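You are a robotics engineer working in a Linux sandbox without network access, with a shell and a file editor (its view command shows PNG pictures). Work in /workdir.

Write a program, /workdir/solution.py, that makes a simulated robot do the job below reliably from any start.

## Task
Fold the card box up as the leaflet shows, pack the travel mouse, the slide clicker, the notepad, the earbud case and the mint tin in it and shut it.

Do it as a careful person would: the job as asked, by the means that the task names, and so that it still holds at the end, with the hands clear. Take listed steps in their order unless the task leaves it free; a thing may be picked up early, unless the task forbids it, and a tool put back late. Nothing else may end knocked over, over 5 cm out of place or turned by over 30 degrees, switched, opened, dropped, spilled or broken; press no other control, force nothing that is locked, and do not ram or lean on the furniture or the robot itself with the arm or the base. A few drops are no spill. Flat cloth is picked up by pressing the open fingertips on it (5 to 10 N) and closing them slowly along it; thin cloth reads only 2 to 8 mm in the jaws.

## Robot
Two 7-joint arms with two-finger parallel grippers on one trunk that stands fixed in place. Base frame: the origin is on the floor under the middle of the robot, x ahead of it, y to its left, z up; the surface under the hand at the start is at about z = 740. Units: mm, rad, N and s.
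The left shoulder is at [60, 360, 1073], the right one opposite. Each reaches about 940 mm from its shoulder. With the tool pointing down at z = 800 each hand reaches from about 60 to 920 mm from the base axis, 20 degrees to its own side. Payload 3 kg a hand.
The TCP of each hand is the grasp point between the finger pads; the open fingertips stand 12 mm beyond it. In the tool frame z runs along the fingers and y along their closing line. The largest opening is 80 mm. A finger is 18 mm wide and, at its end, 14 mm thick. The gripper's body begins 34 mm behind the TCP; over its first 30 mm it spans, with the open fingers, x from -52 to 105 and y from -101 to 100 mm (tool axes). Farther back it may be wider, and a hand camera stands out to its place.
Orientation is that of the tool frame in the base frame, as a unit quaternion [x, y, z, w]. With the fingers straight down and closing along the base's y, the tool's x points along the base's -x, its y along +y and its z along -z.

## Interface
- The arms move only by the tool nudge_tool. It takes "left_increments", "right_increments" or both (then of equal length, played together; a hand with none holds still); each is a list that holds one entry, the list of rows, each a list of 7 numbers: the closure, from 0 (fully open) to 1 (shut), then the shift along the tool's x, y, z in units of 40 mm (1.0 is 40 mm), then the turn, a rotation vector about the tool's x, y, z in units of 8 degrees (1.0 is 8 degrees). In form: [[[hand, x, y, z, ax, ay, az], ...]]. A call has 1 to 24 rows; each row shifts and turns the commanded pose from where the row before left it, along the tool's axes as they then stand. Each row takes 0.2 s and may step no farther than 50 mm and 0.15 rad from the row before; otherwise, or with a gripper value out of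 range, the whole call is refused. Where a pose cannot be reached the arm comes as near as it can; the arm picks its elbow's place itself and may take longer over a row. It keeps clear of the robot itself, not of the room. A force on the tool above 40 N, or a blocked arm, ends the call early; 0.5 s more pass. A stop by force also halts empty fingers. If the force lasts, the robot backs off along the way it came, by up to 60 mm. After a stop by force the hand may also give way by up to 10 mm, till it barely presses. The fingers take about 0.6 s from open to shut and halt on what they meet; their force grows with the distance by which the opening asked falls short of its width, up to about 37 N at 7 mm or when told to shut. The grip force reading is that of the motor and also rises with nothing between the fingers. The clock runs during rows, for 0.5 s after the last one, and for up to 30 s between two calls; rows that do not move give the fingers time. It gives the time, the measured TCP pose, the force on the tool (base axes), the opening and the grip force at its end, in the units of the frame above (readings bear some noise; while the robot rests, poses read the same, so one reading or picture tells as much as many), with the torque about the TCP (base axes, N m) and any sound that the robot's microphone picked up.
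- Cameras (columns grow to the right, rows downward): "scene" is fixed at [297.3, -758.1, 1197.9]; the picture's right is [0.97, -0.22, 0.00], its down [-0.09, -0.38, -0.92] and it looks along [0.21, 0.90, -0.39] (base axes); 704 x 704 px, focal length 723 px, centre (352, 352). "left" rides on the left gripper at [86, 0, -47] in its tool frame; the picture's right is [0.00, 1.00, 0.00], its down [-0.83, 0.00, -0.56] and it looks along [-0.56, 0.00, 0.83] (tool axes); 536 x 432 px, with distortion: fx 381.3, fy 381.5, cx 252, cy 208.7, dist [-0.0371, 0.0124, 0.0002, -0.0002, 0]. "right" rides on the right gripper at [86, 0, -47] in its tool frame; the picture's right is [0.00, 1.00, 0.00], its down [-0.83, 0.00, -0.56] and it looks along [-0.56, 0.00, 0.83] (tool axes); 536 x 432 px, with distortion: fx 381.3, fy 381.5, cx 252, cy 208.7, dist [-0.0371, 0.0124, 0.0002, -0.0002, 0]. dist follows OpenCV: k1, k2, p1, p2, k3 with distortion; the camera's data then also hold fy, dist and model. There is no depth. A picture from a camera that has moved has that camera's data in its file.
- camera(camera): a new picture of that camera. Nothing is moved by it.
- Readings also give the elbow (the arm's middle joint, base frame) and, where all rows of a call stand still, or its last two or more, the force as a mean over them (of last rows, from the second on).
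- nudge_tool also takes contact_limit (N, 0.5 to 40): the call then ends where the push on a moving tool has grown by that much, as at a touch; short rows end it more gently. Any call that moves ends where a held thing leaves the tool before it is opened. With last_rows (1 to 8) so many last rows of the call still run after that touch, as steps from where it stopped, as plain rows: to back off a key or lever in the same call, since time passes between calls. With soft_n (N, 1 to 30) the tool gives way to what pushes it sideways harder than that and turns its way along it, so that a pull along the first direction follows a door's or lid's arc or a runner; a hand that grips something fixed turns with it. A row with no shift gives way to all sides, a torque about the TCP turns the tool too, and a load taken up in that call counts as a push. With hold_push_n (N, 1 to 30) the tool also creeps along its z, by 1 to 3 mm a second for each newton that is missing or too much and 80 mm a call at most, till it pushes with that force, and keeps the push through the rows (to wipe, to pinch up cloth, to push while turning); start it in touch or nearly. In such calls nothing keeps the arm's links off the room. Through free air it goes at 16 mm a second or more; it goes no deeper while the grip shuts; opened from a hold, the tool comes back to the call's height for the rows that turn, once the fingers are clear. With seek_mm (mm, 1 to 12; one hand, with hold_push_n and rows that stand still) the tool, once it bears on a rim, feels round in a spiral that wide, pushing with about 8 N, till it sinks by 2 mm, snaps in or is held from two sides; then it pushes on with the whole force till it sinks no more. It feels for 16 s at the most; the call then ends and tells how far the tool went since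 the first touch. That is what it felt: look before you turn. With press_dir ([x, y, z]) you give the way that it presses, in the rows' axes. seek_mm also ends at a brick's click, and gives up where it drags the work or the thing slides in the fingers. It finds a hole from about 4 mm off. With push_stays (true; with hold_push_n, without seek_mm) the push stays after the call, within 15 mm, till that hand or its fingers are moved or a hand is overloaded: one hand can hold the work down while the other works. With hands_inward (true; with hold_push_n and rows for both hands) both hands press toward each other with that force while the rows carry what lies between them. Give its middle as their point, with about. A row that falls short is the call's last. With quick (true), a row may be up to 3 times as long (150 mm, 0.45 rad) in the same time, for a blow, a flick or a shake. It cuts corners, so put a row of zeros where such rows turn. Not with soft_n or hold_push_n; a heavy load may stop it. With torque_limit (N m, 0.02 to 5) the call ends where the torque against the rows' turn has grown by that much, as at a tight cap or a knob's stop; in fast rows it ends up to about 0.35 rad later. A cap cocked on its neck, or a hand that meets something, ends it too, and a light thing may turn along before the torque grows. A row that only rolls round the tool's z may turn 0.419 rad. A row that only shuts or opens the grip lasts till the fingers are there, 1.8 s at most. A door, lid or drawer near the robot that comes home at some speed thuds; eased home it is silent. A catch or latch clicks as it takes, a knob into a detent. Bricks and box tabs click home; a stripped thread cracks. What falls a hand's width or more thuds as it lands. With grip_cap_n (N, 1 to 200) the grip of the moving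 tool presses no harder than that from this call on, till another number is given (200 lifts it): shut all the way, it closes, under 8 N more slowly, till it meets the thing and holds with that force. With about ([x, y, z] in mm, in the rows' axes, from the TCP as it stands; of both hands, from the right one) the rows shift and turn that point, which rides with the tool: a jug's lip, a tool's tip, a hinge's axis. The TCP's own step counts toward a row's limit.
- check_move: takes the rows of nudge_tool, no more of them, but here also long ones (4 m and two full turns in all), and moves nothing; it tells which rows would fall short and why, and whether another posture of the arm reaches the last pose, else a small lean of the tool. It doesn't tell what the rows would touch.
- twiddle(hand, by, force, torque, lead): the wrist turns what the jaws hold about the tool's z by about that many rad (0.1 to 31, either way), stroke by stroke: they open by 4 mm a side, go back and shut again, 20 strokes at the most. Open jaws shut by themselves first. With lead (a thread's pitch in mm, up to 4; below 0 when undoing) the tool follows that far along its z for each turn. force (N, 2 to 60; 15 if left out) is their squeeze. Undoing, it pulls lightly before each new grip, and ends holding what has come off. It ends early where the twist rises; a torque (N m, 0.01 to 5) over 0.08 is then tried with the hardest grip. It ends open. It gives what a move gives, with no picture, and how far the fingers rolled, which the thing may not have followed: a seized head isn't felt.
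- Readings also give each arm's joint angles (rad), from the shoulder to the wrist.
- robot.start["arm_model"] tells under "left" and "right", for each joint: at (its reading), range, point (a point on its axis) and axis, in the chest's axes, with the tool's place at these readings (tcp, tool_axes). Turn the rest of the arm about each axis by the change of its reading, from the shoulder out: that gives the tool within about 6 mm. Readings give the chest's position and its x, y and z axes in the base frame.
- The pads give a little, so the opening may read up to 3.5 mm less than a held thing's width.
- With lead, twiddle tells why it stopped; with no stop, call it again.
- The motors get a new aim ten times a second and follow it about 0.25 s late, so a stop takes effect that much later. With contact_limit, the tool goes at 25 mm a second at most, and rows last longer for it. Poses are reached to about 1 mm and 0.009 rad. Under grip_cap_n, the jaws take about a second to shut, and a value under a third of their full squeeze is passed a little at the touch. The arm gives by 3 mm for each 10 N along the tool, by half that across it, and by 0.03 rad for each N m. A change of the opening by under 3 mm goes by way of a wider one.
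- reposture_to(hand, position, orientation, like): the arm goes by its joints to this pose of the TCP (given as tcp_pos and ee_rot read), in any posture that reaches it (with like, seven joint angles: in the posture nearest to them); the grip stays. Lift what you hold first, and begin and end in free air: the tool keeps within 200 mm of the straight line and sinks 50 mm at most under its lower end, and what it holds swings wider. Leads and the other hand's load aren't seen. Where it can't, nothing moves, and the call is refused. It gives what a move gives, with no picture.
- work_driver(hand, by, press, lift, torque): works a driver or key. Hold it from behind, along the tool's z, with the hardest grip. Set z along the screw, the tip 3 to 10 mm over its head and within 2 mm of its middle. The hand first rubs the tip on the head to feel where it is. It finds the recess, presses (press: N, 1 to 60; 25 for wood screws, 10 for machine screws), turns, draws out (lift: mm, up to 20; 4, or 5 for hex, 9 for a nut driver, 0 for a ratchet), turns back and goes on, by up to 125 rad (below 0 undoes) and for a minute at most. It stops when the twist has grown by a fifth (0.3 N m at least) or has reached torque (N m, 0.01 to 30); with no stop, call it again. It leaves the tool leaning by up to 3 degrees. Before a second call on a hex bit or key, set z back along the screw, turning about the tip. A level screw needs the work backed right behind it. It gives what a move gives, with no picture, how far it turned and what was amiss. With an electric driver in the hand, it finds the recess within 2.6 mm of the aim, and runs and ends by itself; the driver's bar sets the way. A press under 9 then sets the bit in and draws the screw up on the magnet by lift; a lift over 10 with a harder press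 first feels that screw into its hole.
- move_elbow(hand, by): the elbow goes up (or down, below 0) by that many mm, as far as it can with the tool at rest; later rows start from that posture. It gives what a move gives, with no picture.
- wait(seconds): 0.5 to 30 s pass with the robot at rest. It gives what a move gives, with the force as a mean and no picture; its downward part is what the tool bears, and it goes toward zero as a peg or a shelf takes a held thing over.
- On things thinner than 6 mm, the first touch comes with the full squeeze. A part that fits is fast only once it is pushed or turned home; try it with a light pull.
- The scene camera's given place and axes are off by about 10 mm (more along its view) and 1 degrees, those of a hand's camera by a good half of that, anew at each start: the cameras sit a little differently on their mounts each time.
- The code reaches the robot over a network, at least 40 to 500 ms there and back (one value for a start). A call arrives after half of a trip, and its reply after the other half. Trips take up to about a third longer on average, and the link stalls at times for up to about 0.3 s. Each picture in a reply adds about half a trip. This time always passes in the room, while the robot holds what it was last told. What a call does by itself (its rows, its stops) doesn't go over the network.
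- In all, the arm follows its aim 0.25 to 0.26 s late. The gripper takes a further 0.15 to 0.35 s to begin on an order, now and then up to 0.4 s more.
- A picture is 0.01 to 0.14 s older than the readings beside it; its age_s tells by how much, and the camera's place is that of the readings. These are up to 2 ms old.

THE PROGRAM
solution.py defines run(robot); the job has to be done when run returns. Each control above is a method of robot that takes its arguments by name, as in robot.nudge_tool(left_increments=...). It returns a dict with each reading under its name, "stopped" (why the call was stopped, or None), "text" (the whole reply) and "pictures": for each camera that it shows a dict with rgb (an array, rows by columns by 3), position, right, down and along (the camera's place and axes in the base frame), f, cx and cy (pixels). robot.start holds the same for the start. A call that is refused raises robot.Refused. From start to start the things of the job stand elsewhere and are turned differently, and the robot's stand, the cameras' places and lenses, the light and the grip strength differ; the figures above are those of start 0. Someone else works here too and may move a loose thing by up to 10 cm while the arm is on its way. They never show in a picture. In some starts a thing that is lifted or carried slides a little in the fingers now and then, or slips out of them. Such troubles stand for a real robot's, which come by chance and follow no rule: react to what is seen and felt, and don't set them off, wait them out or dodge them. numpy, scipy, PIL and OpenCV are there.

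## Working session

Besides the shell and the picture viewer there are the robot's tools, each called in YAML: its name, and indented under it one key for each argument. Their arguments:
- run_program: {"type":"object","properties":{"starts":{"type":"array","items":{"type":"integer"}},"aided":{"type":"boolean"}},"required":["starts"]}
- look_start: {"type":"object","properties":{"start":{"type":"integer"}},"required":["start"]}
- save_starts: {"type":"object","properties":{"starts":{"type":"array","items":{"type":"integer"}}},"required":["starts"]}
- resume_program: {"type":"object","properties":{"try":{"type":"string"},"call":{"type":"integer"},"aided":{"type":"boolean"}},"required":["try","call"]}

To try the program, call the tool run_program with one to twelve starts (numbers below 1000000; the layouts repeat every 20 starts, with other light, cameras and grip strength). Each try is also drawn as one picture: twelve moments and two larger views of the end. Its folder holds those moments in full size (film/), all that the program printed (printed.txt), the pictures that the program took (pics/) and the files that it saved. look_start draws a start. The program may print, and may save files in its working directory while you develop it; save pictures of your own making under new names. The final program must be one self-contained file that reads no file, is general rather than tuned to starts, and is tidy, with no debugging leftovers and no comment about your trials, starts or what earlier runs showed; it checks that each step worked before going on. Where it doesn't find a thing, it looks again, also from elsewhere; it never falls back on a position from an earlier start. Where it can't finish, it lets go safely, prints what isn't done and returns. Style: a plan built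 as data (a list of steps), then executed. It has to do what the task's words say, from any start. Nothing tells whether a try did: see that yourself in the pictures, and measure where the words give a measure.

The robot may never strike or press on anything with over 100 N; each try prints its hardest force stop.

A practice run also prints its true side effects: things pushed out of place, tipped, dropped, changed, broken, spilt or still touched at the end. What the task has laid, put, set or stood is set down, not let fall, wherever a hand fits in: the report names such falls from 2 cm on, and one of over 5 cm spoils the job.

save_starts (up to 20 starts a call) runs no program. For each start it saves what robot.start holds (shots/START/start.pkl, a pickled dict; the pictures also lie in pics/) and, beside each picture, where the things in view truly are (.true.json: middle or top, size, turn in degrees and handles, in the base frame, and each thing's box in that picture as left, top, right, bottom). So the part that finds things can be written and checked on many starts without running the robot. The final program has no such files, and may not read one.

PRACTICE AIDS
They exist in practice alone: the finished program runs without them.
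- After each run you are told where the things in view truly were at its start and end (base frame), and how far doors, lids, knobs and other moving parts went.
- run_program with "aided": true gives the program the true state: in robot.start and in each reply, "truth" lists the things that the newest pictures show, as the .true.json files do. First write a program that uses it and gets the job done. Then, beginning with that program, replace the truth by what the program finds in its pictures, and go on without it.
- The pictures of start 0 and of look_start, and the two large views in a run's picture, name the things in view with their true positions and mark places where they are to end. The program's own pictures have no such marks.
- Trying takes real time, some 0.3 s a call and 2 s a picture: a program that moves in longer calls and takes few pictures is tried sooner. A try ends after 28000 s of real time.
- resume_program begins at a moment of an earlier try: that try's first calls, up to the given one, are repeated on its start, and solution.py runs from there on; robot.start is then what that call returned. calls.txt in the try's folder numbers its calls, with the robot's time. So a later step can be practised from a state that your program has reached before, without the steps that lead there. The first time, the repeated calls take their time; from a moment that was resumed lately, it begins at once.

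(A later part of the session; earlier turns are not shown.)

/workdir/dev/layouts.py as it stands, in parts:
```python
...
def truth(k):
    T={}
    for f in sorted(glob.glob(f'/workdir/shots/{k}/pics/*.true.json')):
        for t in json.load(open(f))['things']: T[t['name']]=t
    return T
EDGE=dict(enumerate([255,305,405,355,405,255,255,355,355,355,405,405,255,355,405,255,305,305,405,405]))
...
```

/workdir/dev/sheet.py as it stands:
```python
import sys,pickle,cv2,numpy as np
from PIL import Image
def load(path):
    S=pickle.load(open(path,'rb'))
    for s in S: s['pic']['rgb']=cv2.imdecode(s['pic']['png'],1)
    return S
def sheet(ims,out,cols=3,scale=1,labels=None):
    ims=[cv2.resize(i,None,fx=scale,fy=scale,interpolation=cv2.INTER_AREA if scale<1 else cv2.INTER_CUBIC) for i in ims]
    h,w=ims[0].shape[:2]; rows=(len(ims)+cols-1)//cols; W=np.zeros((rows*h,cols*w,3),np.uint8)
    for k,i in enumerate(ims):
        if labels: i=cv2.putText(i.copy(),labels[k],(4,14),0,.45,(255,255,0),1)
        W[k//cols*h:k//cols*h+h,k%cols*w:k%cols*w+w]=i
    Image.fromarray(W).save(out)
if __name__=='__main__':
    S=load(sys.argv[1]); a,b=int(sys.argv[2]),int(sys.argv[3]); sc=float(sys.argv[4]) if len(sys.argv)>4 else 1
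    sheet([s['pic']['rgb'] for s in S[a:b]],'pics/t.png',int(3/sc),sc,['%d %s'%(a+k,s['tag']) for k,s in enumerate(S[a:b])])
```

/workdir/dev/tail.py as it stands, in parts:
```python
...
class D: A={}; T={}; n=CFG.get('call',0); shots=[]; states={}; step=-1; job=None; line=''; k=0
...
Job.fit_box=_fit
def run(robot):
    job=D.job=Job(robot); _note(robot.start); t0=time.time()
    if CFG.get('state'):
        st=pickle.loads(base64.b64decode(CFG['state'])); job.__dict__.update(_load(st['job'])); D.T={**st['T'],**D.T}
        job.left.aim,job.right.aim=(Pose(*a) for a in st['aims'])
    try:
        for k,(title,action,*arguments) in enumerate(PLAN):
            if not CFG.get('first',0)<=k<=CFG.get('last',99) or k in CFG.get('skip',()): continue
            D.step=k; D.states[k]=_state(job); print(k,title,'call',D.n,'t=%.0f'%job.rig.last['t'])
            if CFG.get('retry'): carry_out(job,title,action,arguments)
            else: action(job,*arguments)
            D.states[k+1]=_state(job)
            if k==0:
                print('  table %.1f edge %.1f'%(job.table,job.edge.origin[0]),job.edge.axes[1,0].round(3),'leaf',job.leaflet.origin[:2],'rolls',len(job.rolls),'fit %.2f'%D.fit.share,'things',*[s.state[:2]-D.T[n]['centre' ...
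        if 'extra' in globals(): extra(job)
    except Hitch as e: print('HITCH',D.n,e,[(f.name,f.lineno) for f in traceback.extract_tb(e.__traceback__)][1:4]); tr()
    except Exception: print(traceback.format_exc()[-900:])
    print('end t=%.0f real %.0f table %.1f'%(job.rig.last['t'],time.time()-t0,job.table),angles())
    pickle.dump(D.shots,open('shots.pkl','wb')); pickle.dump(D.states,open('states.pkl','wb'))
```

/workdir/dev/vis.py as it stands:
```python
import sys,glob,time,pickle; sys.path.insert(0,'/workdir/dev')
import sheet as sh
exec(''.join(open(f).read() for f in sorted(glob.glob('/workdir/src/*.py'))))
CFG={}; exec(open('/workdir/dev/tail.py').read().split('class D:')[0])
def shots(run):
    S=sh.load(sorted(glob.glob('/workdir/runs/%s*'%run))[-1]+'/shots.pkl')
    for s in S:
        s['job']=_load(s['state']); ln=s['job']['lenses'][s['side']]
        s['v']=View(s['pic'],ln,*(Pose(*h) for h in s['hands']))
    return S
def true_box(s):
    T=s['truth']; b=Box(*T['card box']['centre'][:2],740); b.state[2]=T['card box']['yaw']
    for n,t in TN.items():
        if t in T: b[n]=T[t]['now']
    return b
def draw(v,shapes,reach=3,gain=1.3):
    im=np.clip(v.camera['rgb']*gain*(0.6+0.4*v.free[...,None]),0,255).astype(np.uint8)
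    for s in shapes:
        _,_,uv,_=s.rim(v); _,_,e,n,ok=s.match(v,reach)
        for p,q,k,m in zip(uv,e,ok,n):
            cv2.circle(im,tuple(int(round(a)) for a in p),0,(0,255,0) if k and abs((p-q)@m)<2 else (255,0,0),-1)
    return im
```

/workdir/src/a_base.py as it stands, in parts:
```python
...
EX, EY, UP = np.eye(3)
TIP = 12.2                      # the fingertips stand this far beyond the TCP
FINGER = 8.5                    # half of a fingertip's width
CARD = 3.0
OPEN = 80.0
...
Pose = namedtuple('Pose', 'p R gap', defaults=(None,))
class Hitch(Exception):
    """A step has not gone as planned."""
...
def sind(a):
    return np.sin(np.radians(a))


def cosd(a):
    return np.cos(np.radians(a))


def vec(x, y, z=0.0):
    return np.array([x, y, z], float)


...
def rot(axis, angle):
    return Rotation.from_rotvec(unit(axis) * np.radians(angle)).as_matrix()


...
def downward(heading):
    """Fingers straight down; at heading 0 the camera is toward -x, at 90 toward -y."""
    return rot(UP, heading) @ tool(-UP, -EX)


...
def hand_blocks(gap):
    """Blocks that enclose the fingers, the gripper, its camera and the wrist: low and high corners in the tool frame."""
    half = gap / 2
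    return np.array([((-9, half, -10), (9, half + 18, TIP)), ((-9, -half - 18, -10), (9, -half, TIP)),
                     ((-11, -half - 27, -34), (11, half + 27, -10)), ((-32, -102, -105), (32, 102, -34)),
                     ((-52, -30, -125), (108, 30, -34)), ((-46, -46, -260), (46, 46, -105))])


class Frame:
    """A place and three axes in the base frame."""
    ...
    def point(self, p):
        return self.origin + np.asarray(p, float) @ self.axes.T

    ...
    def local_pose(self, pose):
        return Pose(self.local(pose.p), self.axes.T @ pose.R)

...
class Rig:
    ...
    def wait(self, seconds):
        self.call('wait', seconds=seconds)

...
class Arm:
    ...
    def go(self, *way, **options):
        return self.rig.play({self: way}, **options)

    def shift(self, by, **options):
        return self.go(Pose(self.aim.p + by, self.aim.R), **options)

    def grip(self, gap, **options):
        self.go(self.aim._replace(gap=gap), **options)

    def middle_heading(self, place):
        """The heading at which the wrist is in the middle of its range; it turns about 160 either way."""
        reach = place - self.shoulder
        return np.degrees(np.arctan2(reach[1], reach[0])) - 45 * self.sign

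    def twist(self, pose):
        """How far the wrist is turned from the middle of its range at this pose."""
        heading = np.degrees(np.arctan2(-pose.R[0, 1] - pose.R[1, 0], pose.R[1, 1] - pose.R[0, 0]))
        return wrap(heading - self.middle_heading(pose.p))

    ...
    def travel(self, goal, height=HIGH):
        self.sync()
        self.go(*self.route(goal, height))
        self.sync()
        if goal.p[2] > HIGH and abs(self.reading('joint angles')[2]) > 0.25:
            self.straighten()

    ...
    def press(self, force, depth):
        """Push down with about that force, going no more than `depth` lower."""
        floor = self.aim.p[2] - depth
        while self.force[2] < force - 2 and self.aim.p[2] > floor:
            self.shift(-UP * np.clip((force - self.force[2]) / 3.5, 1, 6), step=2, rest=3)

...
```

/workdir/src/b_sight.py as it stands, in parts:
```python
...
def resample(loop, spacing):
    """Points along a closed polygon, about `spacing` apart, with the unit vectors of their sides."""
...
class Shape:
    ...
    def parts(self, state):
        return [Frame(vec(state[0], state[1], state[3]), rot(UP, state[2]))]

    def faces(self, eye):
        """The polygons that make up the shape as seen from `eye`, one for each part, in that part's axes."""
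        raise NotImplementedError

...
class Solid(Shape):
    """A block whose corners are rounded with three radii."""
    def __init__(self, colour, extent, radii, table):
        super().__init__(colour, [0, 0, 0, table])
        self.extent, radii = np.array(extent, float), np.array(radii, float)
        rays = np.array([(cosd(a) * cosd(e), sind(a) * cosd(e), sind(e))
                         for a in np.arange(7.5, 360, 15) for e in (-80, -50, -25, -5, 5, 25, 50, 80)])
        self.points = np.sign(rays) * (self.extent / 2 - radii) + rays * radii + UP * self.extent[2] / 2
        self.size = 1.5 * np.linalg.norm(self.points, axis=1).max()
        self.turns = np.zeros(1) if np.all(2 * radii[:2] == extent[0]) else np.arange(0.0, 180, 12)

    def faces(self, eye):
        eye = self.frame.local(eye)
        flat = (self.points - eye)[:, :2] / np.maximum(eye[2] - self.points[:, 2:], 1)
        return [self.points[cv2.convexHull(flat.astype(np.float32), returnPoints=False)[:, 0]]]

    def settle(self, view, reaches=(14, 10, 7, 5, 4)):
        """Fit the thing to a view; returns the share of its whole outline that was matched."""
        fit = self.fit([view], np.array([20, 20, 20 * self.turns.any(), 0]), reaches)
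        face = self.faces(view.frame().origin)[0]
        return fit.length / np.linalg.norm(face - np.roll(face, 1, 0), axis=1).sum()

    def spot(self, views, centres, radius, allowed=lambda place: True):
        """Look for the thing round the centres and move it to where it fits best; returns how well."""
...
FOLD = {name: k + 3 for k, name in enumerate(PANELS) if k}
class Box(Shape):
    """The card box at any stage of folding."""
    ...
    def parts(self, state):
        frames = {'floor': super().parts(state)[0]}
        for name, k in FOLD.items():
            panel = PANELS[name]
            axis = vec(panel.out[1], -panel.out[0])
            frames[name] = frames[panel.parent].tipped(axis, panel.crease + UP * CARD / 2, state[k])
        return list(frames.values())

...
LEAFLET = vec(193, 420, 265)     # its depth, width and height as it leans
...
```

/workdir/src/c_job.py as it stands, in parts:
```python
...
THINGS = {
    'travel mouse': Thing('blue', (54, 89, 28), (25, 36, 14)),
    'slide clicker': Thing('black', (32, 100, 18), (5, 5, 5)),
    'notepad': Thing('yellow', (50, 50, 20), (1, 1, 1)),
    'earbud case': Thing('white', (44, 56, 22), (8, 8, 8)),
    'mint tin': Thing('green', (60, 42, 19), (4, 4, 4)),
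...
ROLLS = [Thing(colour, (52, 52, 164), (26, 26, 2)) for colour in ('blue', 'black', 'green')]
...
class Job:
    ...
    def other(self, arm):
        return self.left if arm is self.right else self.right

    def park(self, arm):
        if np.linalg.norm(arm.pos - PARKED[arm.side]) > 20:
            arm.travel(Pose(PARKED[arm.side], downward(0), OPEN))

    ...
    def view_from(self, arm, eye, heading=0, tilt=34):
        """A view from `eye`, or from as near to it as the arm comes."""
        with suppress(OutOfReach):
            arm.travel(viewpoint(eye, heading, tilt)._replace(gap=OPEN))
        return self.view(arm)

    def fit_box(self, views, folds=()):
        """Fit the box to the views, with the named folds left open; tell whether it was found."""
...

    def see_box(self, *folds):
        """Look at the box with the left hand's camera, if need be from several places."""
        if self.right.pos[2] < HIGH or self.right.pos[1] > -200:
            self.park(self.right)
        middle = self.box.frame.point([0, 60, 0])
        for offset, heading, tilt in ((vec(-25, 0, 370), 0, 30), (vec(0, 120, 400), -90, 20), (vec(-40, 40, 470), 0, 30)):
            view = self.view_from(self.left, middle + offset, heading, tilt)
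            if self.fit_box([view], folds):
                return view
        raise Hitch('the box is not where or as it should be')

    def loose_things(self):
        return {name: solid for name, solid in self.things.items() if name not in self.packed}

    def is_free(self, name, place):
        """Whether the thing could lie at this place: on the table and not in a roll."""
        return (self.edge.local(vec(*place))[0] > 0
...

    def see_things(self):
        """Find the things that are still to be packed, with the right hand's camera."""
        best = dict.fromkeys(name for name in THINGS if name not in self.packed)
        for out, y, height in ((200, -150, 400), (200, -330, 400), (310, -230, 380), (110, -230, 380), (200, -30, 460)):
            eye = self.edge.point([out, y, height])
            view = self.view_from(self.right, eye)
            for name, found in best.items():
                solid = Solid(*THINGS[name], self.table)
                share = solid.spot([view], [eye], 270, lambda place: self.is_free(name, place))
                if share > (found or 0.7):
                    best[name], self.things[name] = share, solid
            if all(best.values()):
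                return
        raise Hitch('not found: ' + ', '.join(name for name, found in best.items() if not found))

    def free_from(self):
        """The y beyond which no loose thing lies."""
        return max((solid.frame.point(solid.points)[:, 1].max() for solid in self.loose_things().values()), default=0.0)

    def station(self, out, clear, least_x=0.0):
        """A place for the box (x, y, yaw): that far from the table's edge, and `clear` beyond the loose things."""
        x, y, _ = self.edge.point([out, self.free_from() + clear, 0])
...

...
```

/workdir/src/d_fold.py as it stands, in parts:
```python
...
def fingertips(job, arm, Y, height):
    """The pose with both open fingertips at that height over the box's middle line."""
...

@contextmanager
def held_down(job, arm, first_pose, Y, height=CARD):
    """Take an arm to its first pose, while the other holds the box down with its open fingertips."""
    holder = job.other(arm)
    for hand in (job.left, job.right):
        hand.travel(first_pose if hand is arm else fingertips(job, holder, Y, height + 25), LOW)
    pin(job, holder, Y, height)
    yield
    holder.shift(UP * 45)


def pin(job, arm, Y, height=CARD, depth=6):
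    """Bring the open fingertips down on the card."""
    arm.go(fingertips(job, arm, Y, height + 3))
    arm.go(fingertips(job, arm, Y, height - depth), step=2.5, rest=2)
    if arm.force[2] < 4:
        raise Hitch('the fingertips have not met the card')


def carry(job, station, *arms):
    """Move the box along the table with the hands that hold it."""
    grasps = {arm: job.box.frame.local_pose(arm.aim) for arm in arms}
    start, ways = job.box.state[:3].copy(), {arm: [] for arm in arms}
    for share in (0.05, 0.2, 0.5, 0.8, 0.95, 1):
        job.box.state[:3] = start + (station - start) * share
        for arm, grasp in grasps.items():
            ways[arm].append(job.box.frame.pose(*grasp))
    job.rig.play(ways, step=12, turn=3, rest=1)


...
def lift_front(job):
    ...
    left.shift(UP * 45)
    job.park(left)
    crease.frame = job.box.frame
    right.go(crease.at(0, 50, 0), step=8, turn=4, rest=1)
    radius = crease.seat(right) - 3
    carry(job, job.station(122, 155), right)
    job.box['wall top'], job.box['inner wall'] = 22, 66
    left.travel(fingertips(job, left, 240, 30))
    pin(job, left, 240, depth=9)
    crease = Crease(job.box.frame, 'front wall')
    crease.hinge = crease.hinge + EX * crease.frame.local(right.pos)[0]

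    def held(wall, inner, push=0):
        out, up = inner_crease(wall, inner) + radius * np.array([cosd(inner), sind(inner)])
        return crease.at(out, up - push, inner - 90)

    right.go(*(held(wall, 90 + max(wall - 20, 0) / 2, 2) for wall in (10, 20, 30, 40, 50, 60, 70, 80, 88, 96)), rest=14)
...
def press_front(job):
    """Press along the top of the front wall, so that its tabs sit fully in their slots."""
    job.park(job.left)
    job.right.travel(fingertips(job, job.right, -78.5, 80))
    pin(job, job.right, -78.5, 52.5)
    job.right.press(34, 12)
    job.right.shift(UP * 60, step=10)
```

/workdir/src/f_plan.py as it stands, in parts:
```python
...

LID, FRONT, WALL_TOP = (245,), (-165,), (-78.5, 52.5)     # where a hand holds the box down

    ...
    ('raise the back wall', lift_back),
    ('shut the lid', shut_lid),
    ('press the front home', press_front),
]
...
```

```bash
cd /workdir && cat > src/e_pack.py <<'EOF'


# ---------------------------------------------------------------- packing

GRIP_HEIGHT = 19.5              # of the TCP over what the thing rests on
CARRY_HEIGHT = 84.0             # over the table: the thing just clears the walls
ROOM = 8.0                      # more clearance than this is no better


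def footprint(solid):
    """Points round the thing, level with the fingers."""
    face = solid.faces(solid.frame.point(1e4 * UP))[0]
    return solid.frame.point(resample(face, 5)[0] * (1, 1, 0) + 16 * UP)


def surroundings(job, name):
    """Points on all that the hand must keep clear of when it handles this thing."""
    points = [footprint(solid) for other, solid in job.things.items() if other != name]
    points += [footprint(roll) + UP * height for roll in job.rolls for height in range(-150, 151, 25)]
    points.append(job.leaflet.point([LEAFLET * (u, v, u) for u, v in product(np.linspace(0, 1, 18), np.linspace(-0.5, 0.5, 24))]))
    for frame, face in zip(job.box.parts(job.box.state)[1:], job.box.faces(job.box.frame.point(25 * UP))[1:]):
        edge = frame.point(resample(face, 6)[0])
        points.append(np.c_[edge[:, :2], np.minimum(edge[:, 2], job.table + 44)])
    return np.concatenate(points)


def clearance(points, pose, blocks):
    """The least distance from the points to blocks at this pose; below 0 where they overlap."""
    local = Frame(pose.p, pose.R).local(points[np.linalg.norm(points[:, :2] - pose.p[:2], axis=1) < 140])
    beyond = np.abs(local[:, None] - blocks.mean(1)) - (blocks[:, 1] - blocks[:, 0]) / 2
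    distances = np.linalg.norm(np.maximum(beyond, 0), axis=2) + np.minimum(beyond.max(2), 0)
    return min(distances.min(initial=np.inf), 2 * ROOM)


def hand_room(arm, points, pose):
    return clearance(points, pose, hand_blocks(pose.gap)) if abs(arm.twist(pose)) < 152 else -np.inf


def thing_room(points, solid, frame):
    """The clearance round the thing if it lay at this frame."""
    x, y, _ = solid.extent / 2 - 0.15 * solid.radii
    return clearance(points, Pose(frame.origin, frame.axes), np.array([((-x, -y, -20), (x, y, 70))]))


def best_grasp(arm, points, solid, frame):
    """The clearance of the best grasp on the thing at this frame, and that grasp."""
    width, length, _ = solid.extent
    options = []
    for heading, along, spare in product(range(90, 451, 90 if width == length else 180), (0, -0.1, 0.1), (20, 10)):
        axes = downward(heading)
        pose = frame.pose(axes[:, 0] * along * length + UP * GRIP_HEIGHT, axes, min(width + spare, OPEN))
        room = hand_room(arm, points, pose)
        options.append((min(room, ROOM) - 15 * abs(along) + spare / 10 - abs(arm.twist(pose)) / 200, room, pose))
    return max(options, key=lambda option: option[0])[1:]


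def draw_clear(job, name):
    """Slide a thing that the jaws cannot get round to a freer place, with the fingertips on its top."""
    arm, solid, points = job.right, job.things[name], surroundings(job, name)
    frame, options = solid.frame, []
    for distance, bearing in product((25, 45, 65, 90, 120), range(0, 360, 20)):
        move = distance * vec(cosd(bearing), sind(bearing))
        path = [Frame(frame.origin + move * share, frame.axes) for share in (0.2, 0.4, 0.6, 0.8, 1)]
        passage = min(thing_room(points, solid, on_way) for on_way in path)
        if passage > -2 and job.edge.local(path[-1].origin)[0] > 50:
            room = best_grasp(arm, points, solid, path[-1])[0]
            options.append((min(room, 1.5 * ROOM) + min(passage, ROOM) - distance / 30, move))
    if not options:
        raise Hitch(f'there is no room round the {name}')
    move = max(options, key=lambda option: option[0])[1]
    tops = [frame.pose(vec(0, along * solid.extent[1], solid.extent[2] + TIP), downward(heading), 0)
            for along in (0, -0.15, 0.15) for heading in range(0, 360, 15)]
    top = max(tops, key=lambda top: min(hand_room(arm, points, top._replace(p=top.p + move * share)) for share in (0, 0.5, 1)))
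    if hand_room(arm, points, top) < 0:
        raise Hitch(f'the hand cannot get at the {name}')
    arm.travel(top._replace(p=top.p + 15 * UP))
    if not arm.shift(-20 * UP, step=2, contact_limit=3):
        raise Hitch(f'the fingertips have not met the {name}')
    arm.press(6, 3)
    arm.shift(move, step=8, rest=1)
    arm.shift(50 * UP)
    solid.state[:2] += move[:2]


def see_thing(job, name, view):
    """Find the thing in this view, at or near the place where it was; tell whether it is there."""
    solid = job.things[name]
    before = solid.state.copy()
    for widely in (False, True):
        if widely and solid.spot([view], [before], 120, lambda place: job.is_free(name, place)) < 0.6:
            break
        solid.state[3] = job.table + CARD * job.is_in_box(solid.frame.origin)
        if solid.settle(view) > 0.6:
            return True
        solid.state = before.copy()
    solid.state = before
    return False


def pick_up(job, name):
    """Hover over the thing, make sure of its place, grip it and lift it; returns the grasp in the thing's frame."""
    arm, solid = job.right, job.things[name]
    for _ in range(6):
        room, grasp = best_grasp(arm, surroundings(job, name), solid, solid.frame)
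        if room < 3 - 3 * job.is_in_box(grasp.p):
            draw_clear(job, name)
            continue
        planned = solid.frame
        arm.travel(grasp._replace(p=vec(*grasp.p[:2], job.table + CARRY_HEIGHT)))
        if not see_thing(job, name, job.view(arm)):
            job.see_things(name)
        elif np.abs(planned.local(solid.frame.point(solid.points)) - solid.points).max() < 6:
            break
    else:
        raise Hitch(f'the {name} was not within the grasp')
    hold = planned.local_pose(grasp)
    grasp = solid.frame.pose(*hold[:2], grasp.gap)
    arm.go(grasp._replace(p=grasp.p + 35 * UP), rest=1)
    if arm.go(grasp, step=5, contact_limit=5) and arm.pos[2] > grasp.p[2] + 3:
        raise Hitch(f'the hand has met something on its way to the {name}')
    arm.grip(0, grip_cap_n=20)
    check_grip(job, name)
    arm.go(Pose(vec(*arm.aim.p[:2], job.table + CARRY_HEIGHT), arm.aim.R), step=15)
    check_grip(job, name)
    return hold


def check_grip(job, name):
    if not -7 < job.right.gap - THINGS[name].extent[0] < 3:
        job.things[name].state[:2] = job.right.pos[:2]
        raise Hitch(f'the {name} is not in the jaws')


def best_spot(job, name, hold, place, turn, push):
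    """The hand's pose that sets the thing down at or near its place in the box, with the most room to spare."""
    solid, points, options = job.things[name], surroundings(job, name), []
    for flip, x, y in product((0, 180), range(-9, 10, 3), range(-9, 10, 3)):
        lying = job.box.frame.pose(vec(*place, CARD) + (x, y, 0), rot(UP, turn + flip) @ hold.R.T @ downward(90) if False else rot(UP, turn + flip))
        frame = Frame(*lying[:2])
        pose = frame.pose(*hold[:2], solid.extent[0] + 5)
        pushed = Frame(frame.origin + job.box.frame.axes @ vec(*push) * 0.8, frame.axes)
        room = min(hand_room(job.right, points, pose) + 3, thing_room(points, solid, frame), thing_room(points, solid, pushed), ROOM - 2)
        options.append((room - np.hypot(x, y) / 5 - abs(job.right.twist(pose) - job.right.twist(job.right.aim)) / 200, pose))
    return max(options, key=lambda option: option[0])[1]


def carry_low(job, name, goal):
    """Take the held thing to a pose at the same height, turning it where there is room; else go over the top."""
    arm, points = job.right, surroundings(job, name)
    start = arm.aim
    h0, h1 = (arm.middle_heading(pose.p) + arm.twist(pose) for pose in (start, goal))
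    for window in ((0, 0.8), (0.35, 0.8), (0.6, 0.8)):
        way = [Pose(start.p + (goal.p - start.p) * u, downward(np.interp(u, window, (h0, h1)))) for u in np.linspace(0, 1, 21)[1:]]
        rooms = [clearance(points, pose, hand_blocks(arm.gap)) for pose in (start, *way)]
        if min(rooms) >= min(rooms[0] - 1, ROOM):
            arm.go(*way)
            return
    arm.travel(goal)


def set_down(job, name, pose):
    """Lower the held thing till it bears, and let go; tell whether it came down as far as it should."""
    arm = job.right
    arm.go(Pose(pose.p + 30 * UP, pose.R), step=10, rest=1)
    arm.go(Pose(pose.p - 4 * UP, pose.R), step=3, contact_limit=3)
    if arm.pos[2] > pose.p[2] + 12:
        return False
    arm.grip(pose.gap, rest=1, grip_cap_n=200)
    arm.shift(65 * UP, step=15)
    return True


def look_into_box(job):
    view = job.see_box(arm=job.right)
    return [name for name in job.things if job.is_in_box(job.things[name].frame.origin) and see_thing(job, name, view)]


def push_along(job, name, goal):
    """Push a thing over the floor of the box to this place, with the fingertips."""
    arm, solid, frame = job.right, job.things[name], job.box.frame
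    start = frame.local(solid.frame.origin)
    axis = np.argmax(np.abs(goal - start[:2]))
    way = np.eye(3)[axis] * np.sign(goal[axis] - start[axis])
    behind = start - way * (solid.extent[0] / 2 + FINGER) + UP * GRIP_HEIGHT
    pose = frame.pose(behind - 6 * way, downward(90 * axis), 6)
    arm.travel(pose._replace(p=pose.p + 45 * UP))
    if arm.go(pose, step=5, contact_limit=4):
        raise Hitch(f'the fingertips do not fit in beside the {name}')
    arm.go(frame.pose(behind + way * abs(goal[axis] - start[axis]), downward(90 * axis)), step=4, contact_limit=6)
    arm.shift(-4 * frame.axes @ way)
    arm.shift(65 * UP, step=15)
    solid.state[:2] = frame.point(start + way * abs(goal[axis] - start[axis]))[:2]


def pack(job, name, place, turn, push=(0, 0)):
    """Set a thing down at a place in the box, turned so, and push it on by so much to make room for the next."""
    arm = job.right
    job.park(job.left)
    hold = pick_up(job, name)
    solid = job.things[name]
    origin = solid.frame.pose(*hold[:2], solid.extent[0] + 10)
    pose = best_spot(job, name, hold, place, turn, push)
    carry_low(job, name, Pose(vec(*pose.p[:2], job.table + CARRY_HEIGHT), pose.R))
    check_grip(job, name)
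    if not set_down(job, name, pose):
        arm.go(Pose(vec(*pose.p[:2], job.table + CARRY_HEIGHT), pose.R), step=15)
        carry_low(job, name, Pose(vec(*origin.p[:2], job.table + CARRY_HEIGHT), origin.R))
        set_down(job, name, origin)
        raise Hitch(f'the {name} does not go down into its place')
    turned = pose.R @ hold.R.T
    solid.state[:] = *(pose.p - turned @ hold.p)[:2], np.degrees(np.arctan2(turned[1, 0], turned[0, 0])), job.table + CARD
    if name not in look_into_box(job):
        raise Hitch(f'the {name} is not seen in the box')
    if np.abs(job.box.frame.local(solid.frame.origin)[:2] - place).max() > 14:
        raise Hitch(f'the {name} is not in its place')
    if any(push):
        push_along(job, name, np.add(place, push))
        if name not in look_into_box(job):
            raise Hitch(f'the {name} is not seen in the box')
    job.packed.append(name)
EOF
python3 - <<'EOF'
p='/workdir/src/e_pack.py'; s=open(p).read()
s=s.replace("rot(UP, turn + flip) @ hold.R.T @ downward(90) if False else rot(UP, turn + flip))","rot(UP, turn + flip))")
# a square thing is taken as lying so that it is gripped across its first extent
s=s.replace("""    for heading, along, spare in product(range(90, 451, 90 if width == length else 180), (0, -0.1, 0.1), (20, 10)):""",
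"""    for heading, along, spare in product(range(90, 450, 90 if width == length else 180), (0, -0.1, 0.1), (20, 10)):""")
s=s.replace("""    for flip, x, y in product((0, 180), range(-9, 10, 3), range(-9, 10, 3)):
        lying = job.box.frame.pose(vec(*place, CARD) + (x, y, 0), rot(UP, turn + flip))
        frame = Frame(*lying[:2])
        pose = frame.pose(*hold[:2], solid.extent[0] + 5)
""","""    for flip, x, y in product((0, 180), range(-9, 10, 3), range(-9, 10, 3)):
        frame = Frame(*job.box.frame.pose(vec(*place, CARD) + (x, y, 0), downward(heading + flip) @ hold.R.T)[:2])
        pose = frame.pose(*hold[:2], solid.extent[0] + 5)
""")
s=s.replace("def best_spot(job, name, hold, place, turn, push):","def best_spot(job, name, hold, place, heading, push):")
s=s.replace('''def pack(job, name, place, turn, push=(0, 0)):
    """Set a thing down at a place in the box, turned so, and push it on by so much to make room for the next."""''','''def pack(job, name, place, heading, push=(0, 0)):
    """Set a thing down at a place in the box, with the hand at that heading, and push it on to make room for the next."""''')
s=s.replace("best_spot(job, name, hold, place, turn, push)","best_spot(job, name, hold, place, heading, push)")
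open(p,'w').write(s)

p='/workdir/src/b_sight.py'; s=open(p).read()
s=s.replace("""        self.extent, radii = np.array(extent, float), np.array(radii, float)
""","""        self.extent, self.radii = extent, radii = np.array(extent, float), np.array(radii, float)
""")
s=s.replace("(self.extent / 2 - radii) + rays * radii + UP * self.extent[2] / 2","(extent / 2 - radii) + rays * radii + UP * extent[2] / 2")
open(p,'w').write(s)

p='/workdir/src/c_job.py'; s=open(p).read()
old=s[s.index("    def see_box(self"):s.index("    def loose_things")]
s=s.replace(old,'''    def see_box(self, *folds, arm=None):
        """Look at the box, with the left hand's camera unless told otherwise, if need be from several places."""
        arm = arm or self.left
        self.park(self.other(arm))
        middle = self.box.frame.point([0, 60, 0])
        for offset, heading, tilt in ((vec(-25, 0, 370), 0, 30), (vec(0, 120, 400), -90, 20), (vec(-40, 40, 470), 0, 30)):
            if arm is self.right:
                offset = offset * (1, -1, 1) - 50 * EY
            view = self.view_from(arm, middle + offset, heading * arm.sign, tilt)
            if self.fit_box([view], folds):
                return view
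        raise Hitch('the box is not where or as it should be')

    def is_in_box(self, place):
        return bool(np.all(np.abs(self.box.frame.local(place)[:2]) < (92, 78)))

''')
old=s[s.index("    def see_things(self"):s.index("    def free_from")]
s=s.replace(old,'''    def see_things(self, *names):
        """Find these things, or all that are still to be packed, with the right hand's camera."""
        best = dict.fromkeys(names or (name for name in THINGS if name not in self.packed))
        eyes = [self.edge.point(place) for place in
                ((200, -150, 400), (200, -330, 400), (310, -230, 380), (110, -230, 380), (200, -30, 460))]
        if names:
            eyes.insert(0, self.things[names[0]].frame.origin + 380 * UP)
            eyes.append(self.box.frame.point(380 * UP))
        for eye in eyes:
            view = self.view_from(self.right, eye)
            for name, found in best.items():
                solid = Solid(*THINGS[name], self.table)
                share = solid.spot([view], [eye], 270, lambda place: self.is_free(name, place))
                if share > (found or 0.7):
                    best[name] = share
                    self.things.setdefault(name, solid).state = solid.state
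            if all(best.values()):
                return
        raise Hitch('not found: ' + ', '.join(name for name, found in best.items() if not found))

''')
open(p,'w').write(s)

p='/workdir/src/d_fold.py'; s=open(p).read()
s=s.replace("def held_down(job, arm, first_pose, Y, height=CARD):","def held_down(job, arm, first_pose, Y, height=CARD, force=13):")
s=s.replace("    pin(job, holder, Y, height)\n","    pin(job, holder, Y, height, force)\n")
old=s[s.index("def pin("):s.index("def carry(")]
s=s.replace(old,'''def pin(job, arm, Y, height=CARD, force=24):
    """Bring the open fingertips down on the card."""
    arm.go(fingertips(job, arm, Y, height + 3))
    arm.go(fingertips(job, arm, Y, height - force / 3.3 - 1.5), step=2.5, rest=2)
    if arm.force[2] < 4:
        raise Hitch('the fingertips have not met the card')
    arm.press(force - 2, 6)


''')
s=s.replace("pin(job, left, 240, depth=9)","pin(job, left, 240)")
s=s.replace("""    job.right.press(34, 12)
""","""    for _ in range(2):
        job.right.press(34, 12)
        job.rig.wait(5)
""")
open(p,'w').write(s)

p='/workdir/src/f_plan.py'; s=open(p).read()
s=s.replace("(-78.5, 52.5)","(-78.5, 52.5, 26)")
s=s.replace("""    ('shut the lid', shut_lid),
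""","""    ('pack the travel mouse', pack, 'travel mouse', (-35, -16), 90, (-22, 0)),
    ('pack the slide clicker', pack, 'slide clicker', (-22, 56), 0),
    ('pack the notepad', pack, 'notepad', (59, 0), 0, (0, 49)),
    ('pack the earbud case', pack, 'earbud case', (56, -19), 0),
    ('pack the mint tin', pack, 'mint tin', (-1, -11), 0),
    ('shut the lid', shut_lid),
""")
open(p,'w').write(s)

p='/workdir/dev/tail.py'; s=open(p).read()
s=s.replace("def run(robot):","""_st0=see_thing
def see_thing(job,name,view):
    s=job.things[name]; b=s.state.copy(); ok=_st0(job,name,view); t=D.T.get(name); inb=job.is_in_box(s.frame.origin)
    if not ok or name not in job.packed or t and np.abs(s.state[:2]-t['centre'][:2]).max()>3:
        print('  thing#%d'%(len(D.shots)-1),name,'' if ok else 'FAILED','%.2f'%D.share,'moved',(s.state-b)[:3],*(['err',s.state[:2]-t['centre'][:2],'tilt',t['tilt'],'z',t['centre'][2]] if t else []),*(['in box',job.box.frame.local(s.frame.origin)[:2]] if inb else []))
    return ok
_se0=Solid.settle
def _se(s,*a,**k): D.share=_se0(s,*a,**k); return D.share
Solid.settle=_se
_dc0=draw_clear
def draw_clear(job,name):
    b=job.things[name].state.copy(); _dc0(job,name); print('  drawn clear',name,(job.things[name].state-b)[:2])
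def run(robot):""")
s=s.replace("job.left.aim,job.right.aim=(Pose(*a) for a in st['aims'])","job.left.aim,job.right.aim=(Pose(*a) for a in st['aims'])\n        for n,t in job.things.items(): t.radii=np.array(THINGS[n].radii,float)")
open(p,'w').write(s)
EOF
cat > dev/g_test.py <<'EOF'
exec(open('/workdir/dev/vis.py').read())
from layouts import truth,EDGE
class FA(Arm):
    def __init__(s): s.sign=-1; s.side='right'; s.shoulder=vec(60,-360)
class FJ(Job):
    def __init__(s): pass
for k in range(20):
    T=truth(k); j=FJ(); j.right=FA(); j.table=740; e=EDGE[k]-6; j.edge=Frame(vec(e,0,740),np.eye(3)); j.packed=[]; j.things={}; j.rolls=[]
    ry=T['black bag roll']['centre'][1] if 'black bag roll' in T else -475
    for o,th in zip((106,201,296),ROLLS):
        r=Solid(*th,740); r.state[:2]=e+o,ry; j.rolls.append(r)
    for n,th in THINGS.items():
        if n in T:
            s=Solid(*th,740); s.state[:3]=*T[n]['centre'][:2],T[n]['yaw']+90*(n=='earbud case'); j.things[n]=s
    j.leaflet=Frame(vec(e+360,150,740),np.eye(3)); j.box=Box(*j.station(max(112,400-e),145)[:2],740)
    for n in FOLD: j.box[n]=90
    j.box['back wall']=42; j.box['lid']=0; j.box['lid flap']=50
    out=[]
    for n in list(j.things):
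        t0=time.time(); s=j.things[n]; room,g=best_grasp(j.right,surroundings(j,n),s,s.frame); out.append('%5.0f'%room); del j.things[n]
    print(k,j.box.state[:2],*out)
EOF
python3 dev/g_test.py; python3 dev/build.py from=062:17 last=23 trace=17,18,19,20,21 below=45
```

```text
0 [400.  144.2]    16    -5    10   -26    16
1 [411.    8.4]    16    16    16    16    16
2 [511.  171.2]    16   -25    -1    16    16
3 [461.  41.]    16    16    16    12    16
4 [511.   51.3]    16    16    16    16    10
5 [400.  152.1]    16    10    16    16   -19
6 [400.  135.3]     4   -16    -9    16    16
7 [461.   71.8]    16    12    16    10    16
8 [461.   99.6]    16   -11     3    16     6
9 [461.  127.6]    10    11    16   -22    14
10 [511.  105.6]    16    10    16    10    16
11 [511.    3.7]    16    16    16    16     7
12 [400.  200.3]    16   -26    15    10    10
13 [461.   49.9]    16    16    -4     6    16
14 [511.   18.3]    16   -14    16    16    16
15 [400.   77.4]    12     8    16    16
16 [411.   -8.8]    10    16     8     9    16
17 [411. 110.]    11    16    -2    -8    16
18 [511. -22.]    11    16    16    10    16
19 [511.  113.6]    10    16   -13    16    16
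resume 062_start10 call 421
```

resume_program:
  try: "062_start10"
  call: 421
  aided: true

```text
start 10: the program ran to its end; ended at 1280 s after 132 calls; force stops 0; side effects: none; picture: runs/063_start10/film.png
truly, at the start (base frame, mm): card box middle [549.0, 168.0, 741.0], turned 8.0 degrees; travel mouse middle [509.0, -123.0, 754.0], turned 71.0 degrees; card box inside top [548.0, 170.0, 743.0], turned 8.0 degrees; slide clicker middle [582.0, -250.0, 749.0], turned 136.0 degrees; notepad middle [680.0, -200.0, 750.0], turned -14.0 degrees; earbud case middle [647.0, -71.0, 751.0], turned 41.0 degrees; mint tin middle [770.0, -204.0, 749.0], turned 34.0 degrees; blue bag roll middle [505.0, -375.0, 822.0], turned -90.0 degrees; black bag roll middle [600.0, -375.0, 822.0], turned -90.0 degrees; green bag roll middle [695.0, -375.0, 822.0], turned -90.0 degrees; rod middle [600.0, -463.0, 760.0], turned -90.0 degrees; card box right side middle [668.0, 185.0, 741.0], turned to 0.0 degrees (shut 90.0, open 0.0); card box back wall middle [533.0, 273.0, 741.0], turned to -0.0 degrees (shut 90.0, open 0.0); card box front wall middle [564.0, 63.0, 741.0], turned to -0.0 degrees (shut 90.0, open 0.0); card box right back ear middle [653.0, 290.0, 741.0], turned to 0.0 degrees (shut 90.0, open 0.0); card box right front ear middle [684.0, 79.0, 741.0], turned to -0.0 degrees (shut 90.0, open 0.0)
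truly, at the end (base frame, mm): card box middle [510.0, 104.0, 741.0], turned 0.0 degrees; card box inside top [510.0, 106.0, 743.0], turned 0.0 degrees; card box wall top middle [510.0, 26.0, 791.0], turned to 88.9 degrees (shut 90.0, open 0.0); card box inner wall middle [510.0, 29.0, 767.0], turned to 91.6 degrees (shut 90.0, open 0.0); card box front wall middle [510.0, 23.0, 766.0], turned to 89.5 degrees (shut 90.0, open 0.0); card box lid flap middle [510.0, 33.0, 764.0], turned to 84.3 degrees (shut 90.0, open 0.0); card box lid middle [510.0, 111.0, 787.0], turned to 94.0 degrees (shut 90.0, open 0.0); card box left lid wing middle [418.0, 109.0, 768.0], turned to 89.7 degrees (shut 90.0, open 0.0); card box right lid wing middle [603.0, 108.0, 768.0], turned to 87.9 degrees (shut 90.0, open 0.0); card box left side middle [414.0, 105.0, 766.0], turned to 89.5 degrees (shut 90.0, open 0.0); card box right side middle [607.0, 104.0, 766.0], turned to 89.5 degrees (shut 90.0, open 0.0); card box back wall middle [511.0, 187.0, 766.0], turned to 88.4 degrees (shut 90.0, open 0.0); box leaflet middle [876.0, 134.0, 873.0], turned -86.0 degrees; blue bag roll middle [505.0, -375.0, 822.0], turned -90.0 degrees; black bag roll middle [600.0, -375.0, 822.0], turned -90.0 degrees; green bag roll middle [695.0, -375.0, 822.0], turned -90.0 degrees
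truly, parts that move: card box right side turns from 90 (shut) to 0 (open) degrees: 0 at the start, 0 to 89.5 on the way, 89.5 at the end; card box back wall turns from 90 (shut) to 0 (open) degrees: -0 at the start, -0.1 to 90.5 on the way, 88.4 at the end; card box front wall turns from 90 (shut) to 0 (open) degrees: -0 at the start, -0 to 90.8 on the way, 89.5 at the end; card box right back ear turns from 90 (shut) to 0 (open) degrees: 0 at the start, 0 to 90.1 on the way, 89.6 at the end; card box right front ear turns from 90 (shut) to 0 (open) degrees: -0 at the start, -0 to 92.9 on the way, 89.6 at the end; card box left back ear turns from 90 (shut) to 0 (open) degrees: 83.9 at the start, 83.5 to 90.1 on the way, 89.6 at the end; card box inner wall turns from 90 (shut) to 0 (open) degrees: 32.7 at the start, 32.7 to 125.3 on the way, 91.6 at the end; card box left side turns from 90 (shut) to 0 (open) degrees: 83.9 at the start, 83.9 to 89.5 on the way, 89.5 at the end
 tilt 0 z 752.0 in box [-22.9  54.6]
19 pack the notepad call 458 t=1066
  thing#5 notepad  1.00 moved [-48.  -12.3  -0.5] err [2.1 0.8] tilt 0 z 750.0
  thing#6 notepad  0.89 moved [-33.9  -8.3   0.1] err [-0.8  1.5] tilt 0 z 750.0
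  thing#7 notepad  1.00 moved [ 0.5 -0.2 -0. ] err [-0.3  1.2] tilt 0 z 750.0
    . 466 pick_up:1412 box 0,-2,1,-0,0  R(88,-327,19 F1,-0,0 g70)
    . 467 pick_up:1414 box 0,-2,1,-0,0  R(88,-327,19 F0,0,0 g50)
    . 471 set_down:1457 box 1,-2,1,-0,0  R(58,1,29 F-0,0,0 g50)
    . 472 set_down:1460 box 0,-2,1,-0,0  R(58,1,29 F0,-0,0 g55)
  see#8  0.88 moved [-0.1  0.2 -0. ] err [-0.2  1.7 -0. ] | 
  thing#8 notepad  0.84 moved [ 1.9  1.2 -0. ] err [0.9 0.7] tilt 0 z 753.0 in box [61.  1.]
    . 478 push_along:1479 box 0,-2,1,0,0  R(61,-39,22 F-0,-1,0 g6)
    . 479 push_along:1481 box 1,-2,1,0,0  R(61,14,23 F0,0,-0 g6)
    . 480 push_along:1482 box 1,-2,1,0,0  R(61,10,23 F0,-1,1 g6)
  see#9  0.90 moved [0.3 0.5 0.1] err [-0.9  2.2  0. ] | 
  thing#9 notepad  0.98 moved [ 0.2  0.4 -0.5] err [1.1 1.1] tilt 0 z 753.0 in box [61.  48.9]
20 pack the earbud case call 483 t=1122
  thing#10 earbud case  0.96 moved [ 0.   0.5 -0.8] err [0.5 0.8] tilt 0 z 751.0
    . 487 pick_up:1412 box 1,-2,1,-0,0  R(135,-177,19 F-0,-0,-0 g64)
    . 488 pick_up:1414 box 1,-2,1,-0,0  R(135,-177,19 F0,-0,0 g43)
    . 492 set_down:1457 box 1,-2,1,-0,0  R(56,-20,22 F0,-0,0 g43)
    . 493 set_down:1460 box 1,-2,1,-0,0  R(56,-20,22 F0,0,-0 g49)
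  see#11  0.89 moved [-0.2 -0.3 -0. ] err [-1.1  1.9  0. ] | 
  thing#11 earbud case  0.96 moved [-1.5  1.9 -0.2] err [0.6 0.1] tilt 0 z 754.0 in box [ 54.7 -19.8]
21 pack the mint tin call 496 t=1148
  thing#12 mint tin  1.00 moved [-1.7  1.6  3.5] err [-0.8  1.6] tilt 0 z 749.0
    . 500 pick_up:1412 box 1,-2,1,-0,0  R(259,-308,20 F-0,0,-0 g80)
    . 501 pick_up:1414 box 1,-2,1,-0,0  R(258,-309,20 F1,-0,-1 g60)
    . 505 set_down:1457 box 1,-2,1,-0,0  R(1,-12,23 F-0,1,1 g60)
    . 506 set_down:1460 box 1,-2,1,-0,0  R(1,-12,23 F1,0,0 g65)
  see#13  0.89 moved [0.2 0.2 0. ] err [-0.9  2.1  0.1] | 
  thing#13 mint tin  0.88 moved [ 4.9  2.6 -0.9] err [-0.2  0.5] tilt 0 z 752.0 in box [  3.6 -11.6]
22 shut the lid call 510 t=1182
  see#14  0.90 moved [ 0.2 -1.8 -0. ] err [-0.7  0.3  0. ] | 
  see#15  0.93 moved [-2.4 -1.6 -0.4] err [ 0.9  0.6 -0.4] | bw90 l93 lf88 nbe90 fbe90 fw88
23 press the front home call 542 t=1249
end t=1280 real 250 table 740.0 FW90 wt89 iw92 bw90 l94 lf84 ns90 nfe90 nbe90 nw90 fs90 ffe90 fbe90 fw88
```

```bash
cd /workdir && grep -v '^    \.' runs/063_start10/printed.txt | head -16 | cut -c1-170; grep -n "46[5-9]\|47[01]" runs/063_start10/log.txt | grep "^[0-9]*:19 " | cut -d'|' -f1,3 | cut -c1-150; python3 - <<'EOF'
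exec(open('/workdir/dev/vis.py').read())
S=shots('063')
sh.sheet([S[k]['pic']['rgb'] for k in (5,6,7,8,13,15)],'pics/t.png',3,0.8,[S[k]['tag'] for k in (5,6,7,8,13,15)])
EOF
```

```text
17 pack the travel mouse call 421 t=990
  thing#0 travel mouse  0.97 moved [ 1.1 -0.4  0.2] err [1.6 0.2] tilt 0 z 754.0
  see#1  0.90 moved [-0.4  1.3  0. ] err [0.4 1.1 0.1] | 
  thing#1 travel mouse  1.00 moved [-0.2  1.1 -0.4] err [0.6 0.9] tilt 0 z 757.0 in box [-34.8 -16.1]
  see#2  0.89 moved [-0.3  0.2 -0.1] err [ 0.   1.3 -0. ] | 
  thing#2 travel mouse  0.98 moved [-0.7  0.  -0.3] err [0.7 0.9] tilt 0 z 757.0 in box [-57.3 -16.3]
18 pack the slide clicker call 445 t=1040
  thing#3 slide clicker  0.89 moved [ 0.3  0.9 -0.6] err [0.2 1.5] tilt 0 z 749.0
  see#4  0.90 moved [-0.1  0.2  0. ] err [-0.1  1.5  0. ] | 
  thing#4 slide clicker  0.86 moved [-1.  -1.2  0.6] err [0.  0.1] tilt 0 z 752.0 in box [-22.9  54.6]
19 pack the notepad call 458 t=1066
  thing#5 notepad  1.00 moved [-48.  -12.3  -0.5] err [2.1 0.8] tilt 0 z 750.0
  thing#6 notepad  0.89 moved [-33.9  -8.3   0.1] err [-0.8  1.5] tilt 0 z 750.0
  thing#7 notepad  1.00 moved [ 0.5 -0.2 -0. ] err [-0.3  1.2] tilt 0 z 750.0
  see#8  0.88 moved [-0.1  0.2 -0. ] err [-0.2  1.7 -0. ] | 
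  thing#8 notepad  0.84 moved [ 1.9  1.2 -0. ] err [0.9 0.7] tilt 0 z 753.0 in box [61.  1.]
36:19 465 1079 nudge_ pick_up:1411 | [599,-220,795] [0.1,0.5,0.1,2.2,-0.1,0.5,-1] F[0,1,-0] g70.0
37:19 466 1081 nudge_ pick_up:1412 | [600,-220,759] [0.2,0.6,0.1,2.2,-0.1,0.4,-1] F[1,-0,0] g70.0
38:19 467 1083 nudge_ pick_up:1414 | [600,-220,760] [0.2,0.6,0.1,2.2,-0.1,0.4,-1] F[0,0,0] g49.6
39:19 468 1085 nudge_ pick_up:1416 | [599,-220,823] [0.1,0.4,0.1,2.2,-0.1,0.5,-1] F[0,0,-1] g49.6
40:19 469 1090 nudge_ carry_low:1448 | [570,108,824] [0.4,0.8,0.5,1.6,-0.5,0.8,-2.1] F[0,0,-0] g49.5
41:19 470 1091 nudge_ set_down:1456 | [570,108,792] [0.4,0.9,0.4,1.6,-0.5,0.8,-2.1] F[0,-1,-1] g49.5
42:19 471 1094 nudge_ set_down:1457 | [570,108,769] [0.4,0.9,0.4,1.6,-0.5,0.8,-2.1] F[-0,0,0] g49.5
```

View /workdir/pics/t.png

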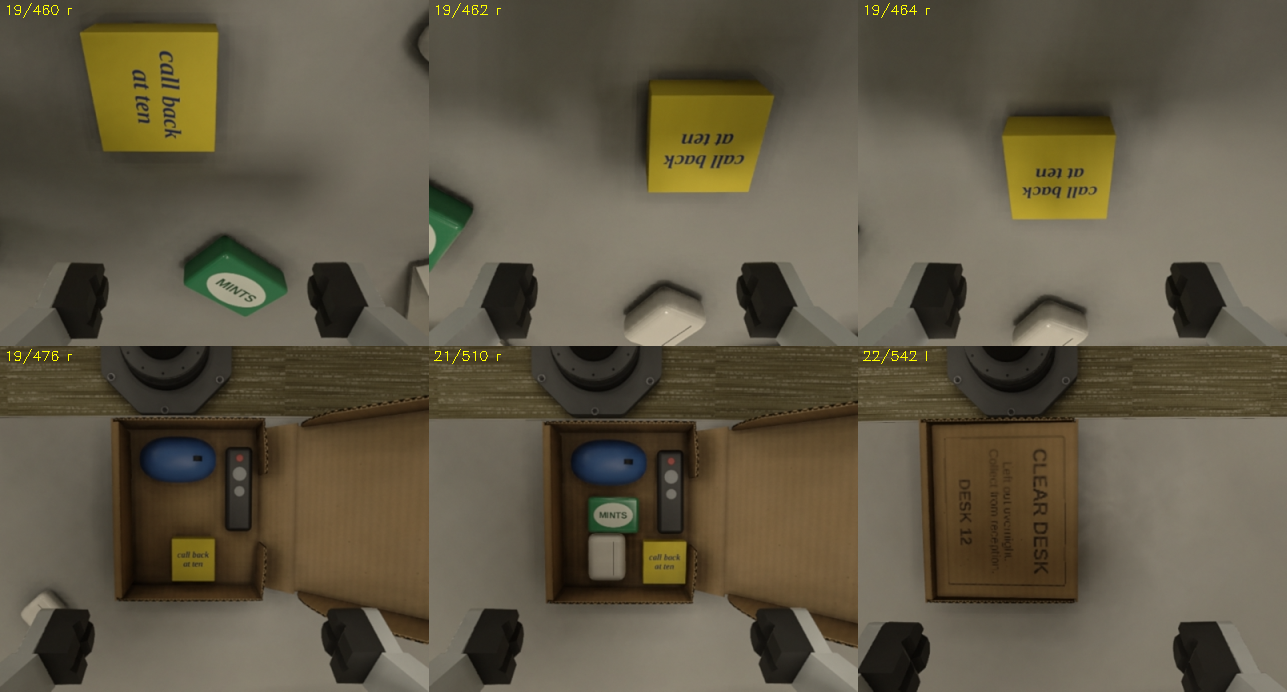

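```bash
cd /workdir && grep -l "rolls 2" runs/*/printed.txt; python3 - <<'EOF'
exec(open('/workdir/dev/vis.py').read())
S=shots('053'); print([s['tag'] for s in S])
s=S[9]; v=s['v']; j=s['job']; out=[]
for thing in ROLLS:
    roll=Solid(*thing,j['table'])
    tiles=[j['edge'].point([o,y,0]) for o in range(60,400,80) for y in range(-540,-190,80)]
    t0=time.time(); print(thing.colour,roll.spot([v],tiles,42),roll.state,time.time()-t0); out.append(roll)
sh.sheet([draw(v,out)],'pics/t.png',1,1.5)
EOF
```

```text
runs/053_start10/printed.txt
['0/2 r', '0/4 l', '0/7 l', '0/9 l', '0/11 l', '0/14 r', '0/16 r', '0/18 r', '0/20 r', '0/22 r', '0/24 r', '0/26 r', '1/28 l', '1/39 l', '1/50 l', '1/64 l']
blue 0.7950737515992303 [ 504.7 -374.     0.   739.2] 0.11561989784240723
black 0.2049799515841766 [ 599.4 -379.1    0.   739.2] 0.09983134269714355
green 0.8137082926523374 [ 695.  -374.6    0.   739.2] 0.1121678352355957
```

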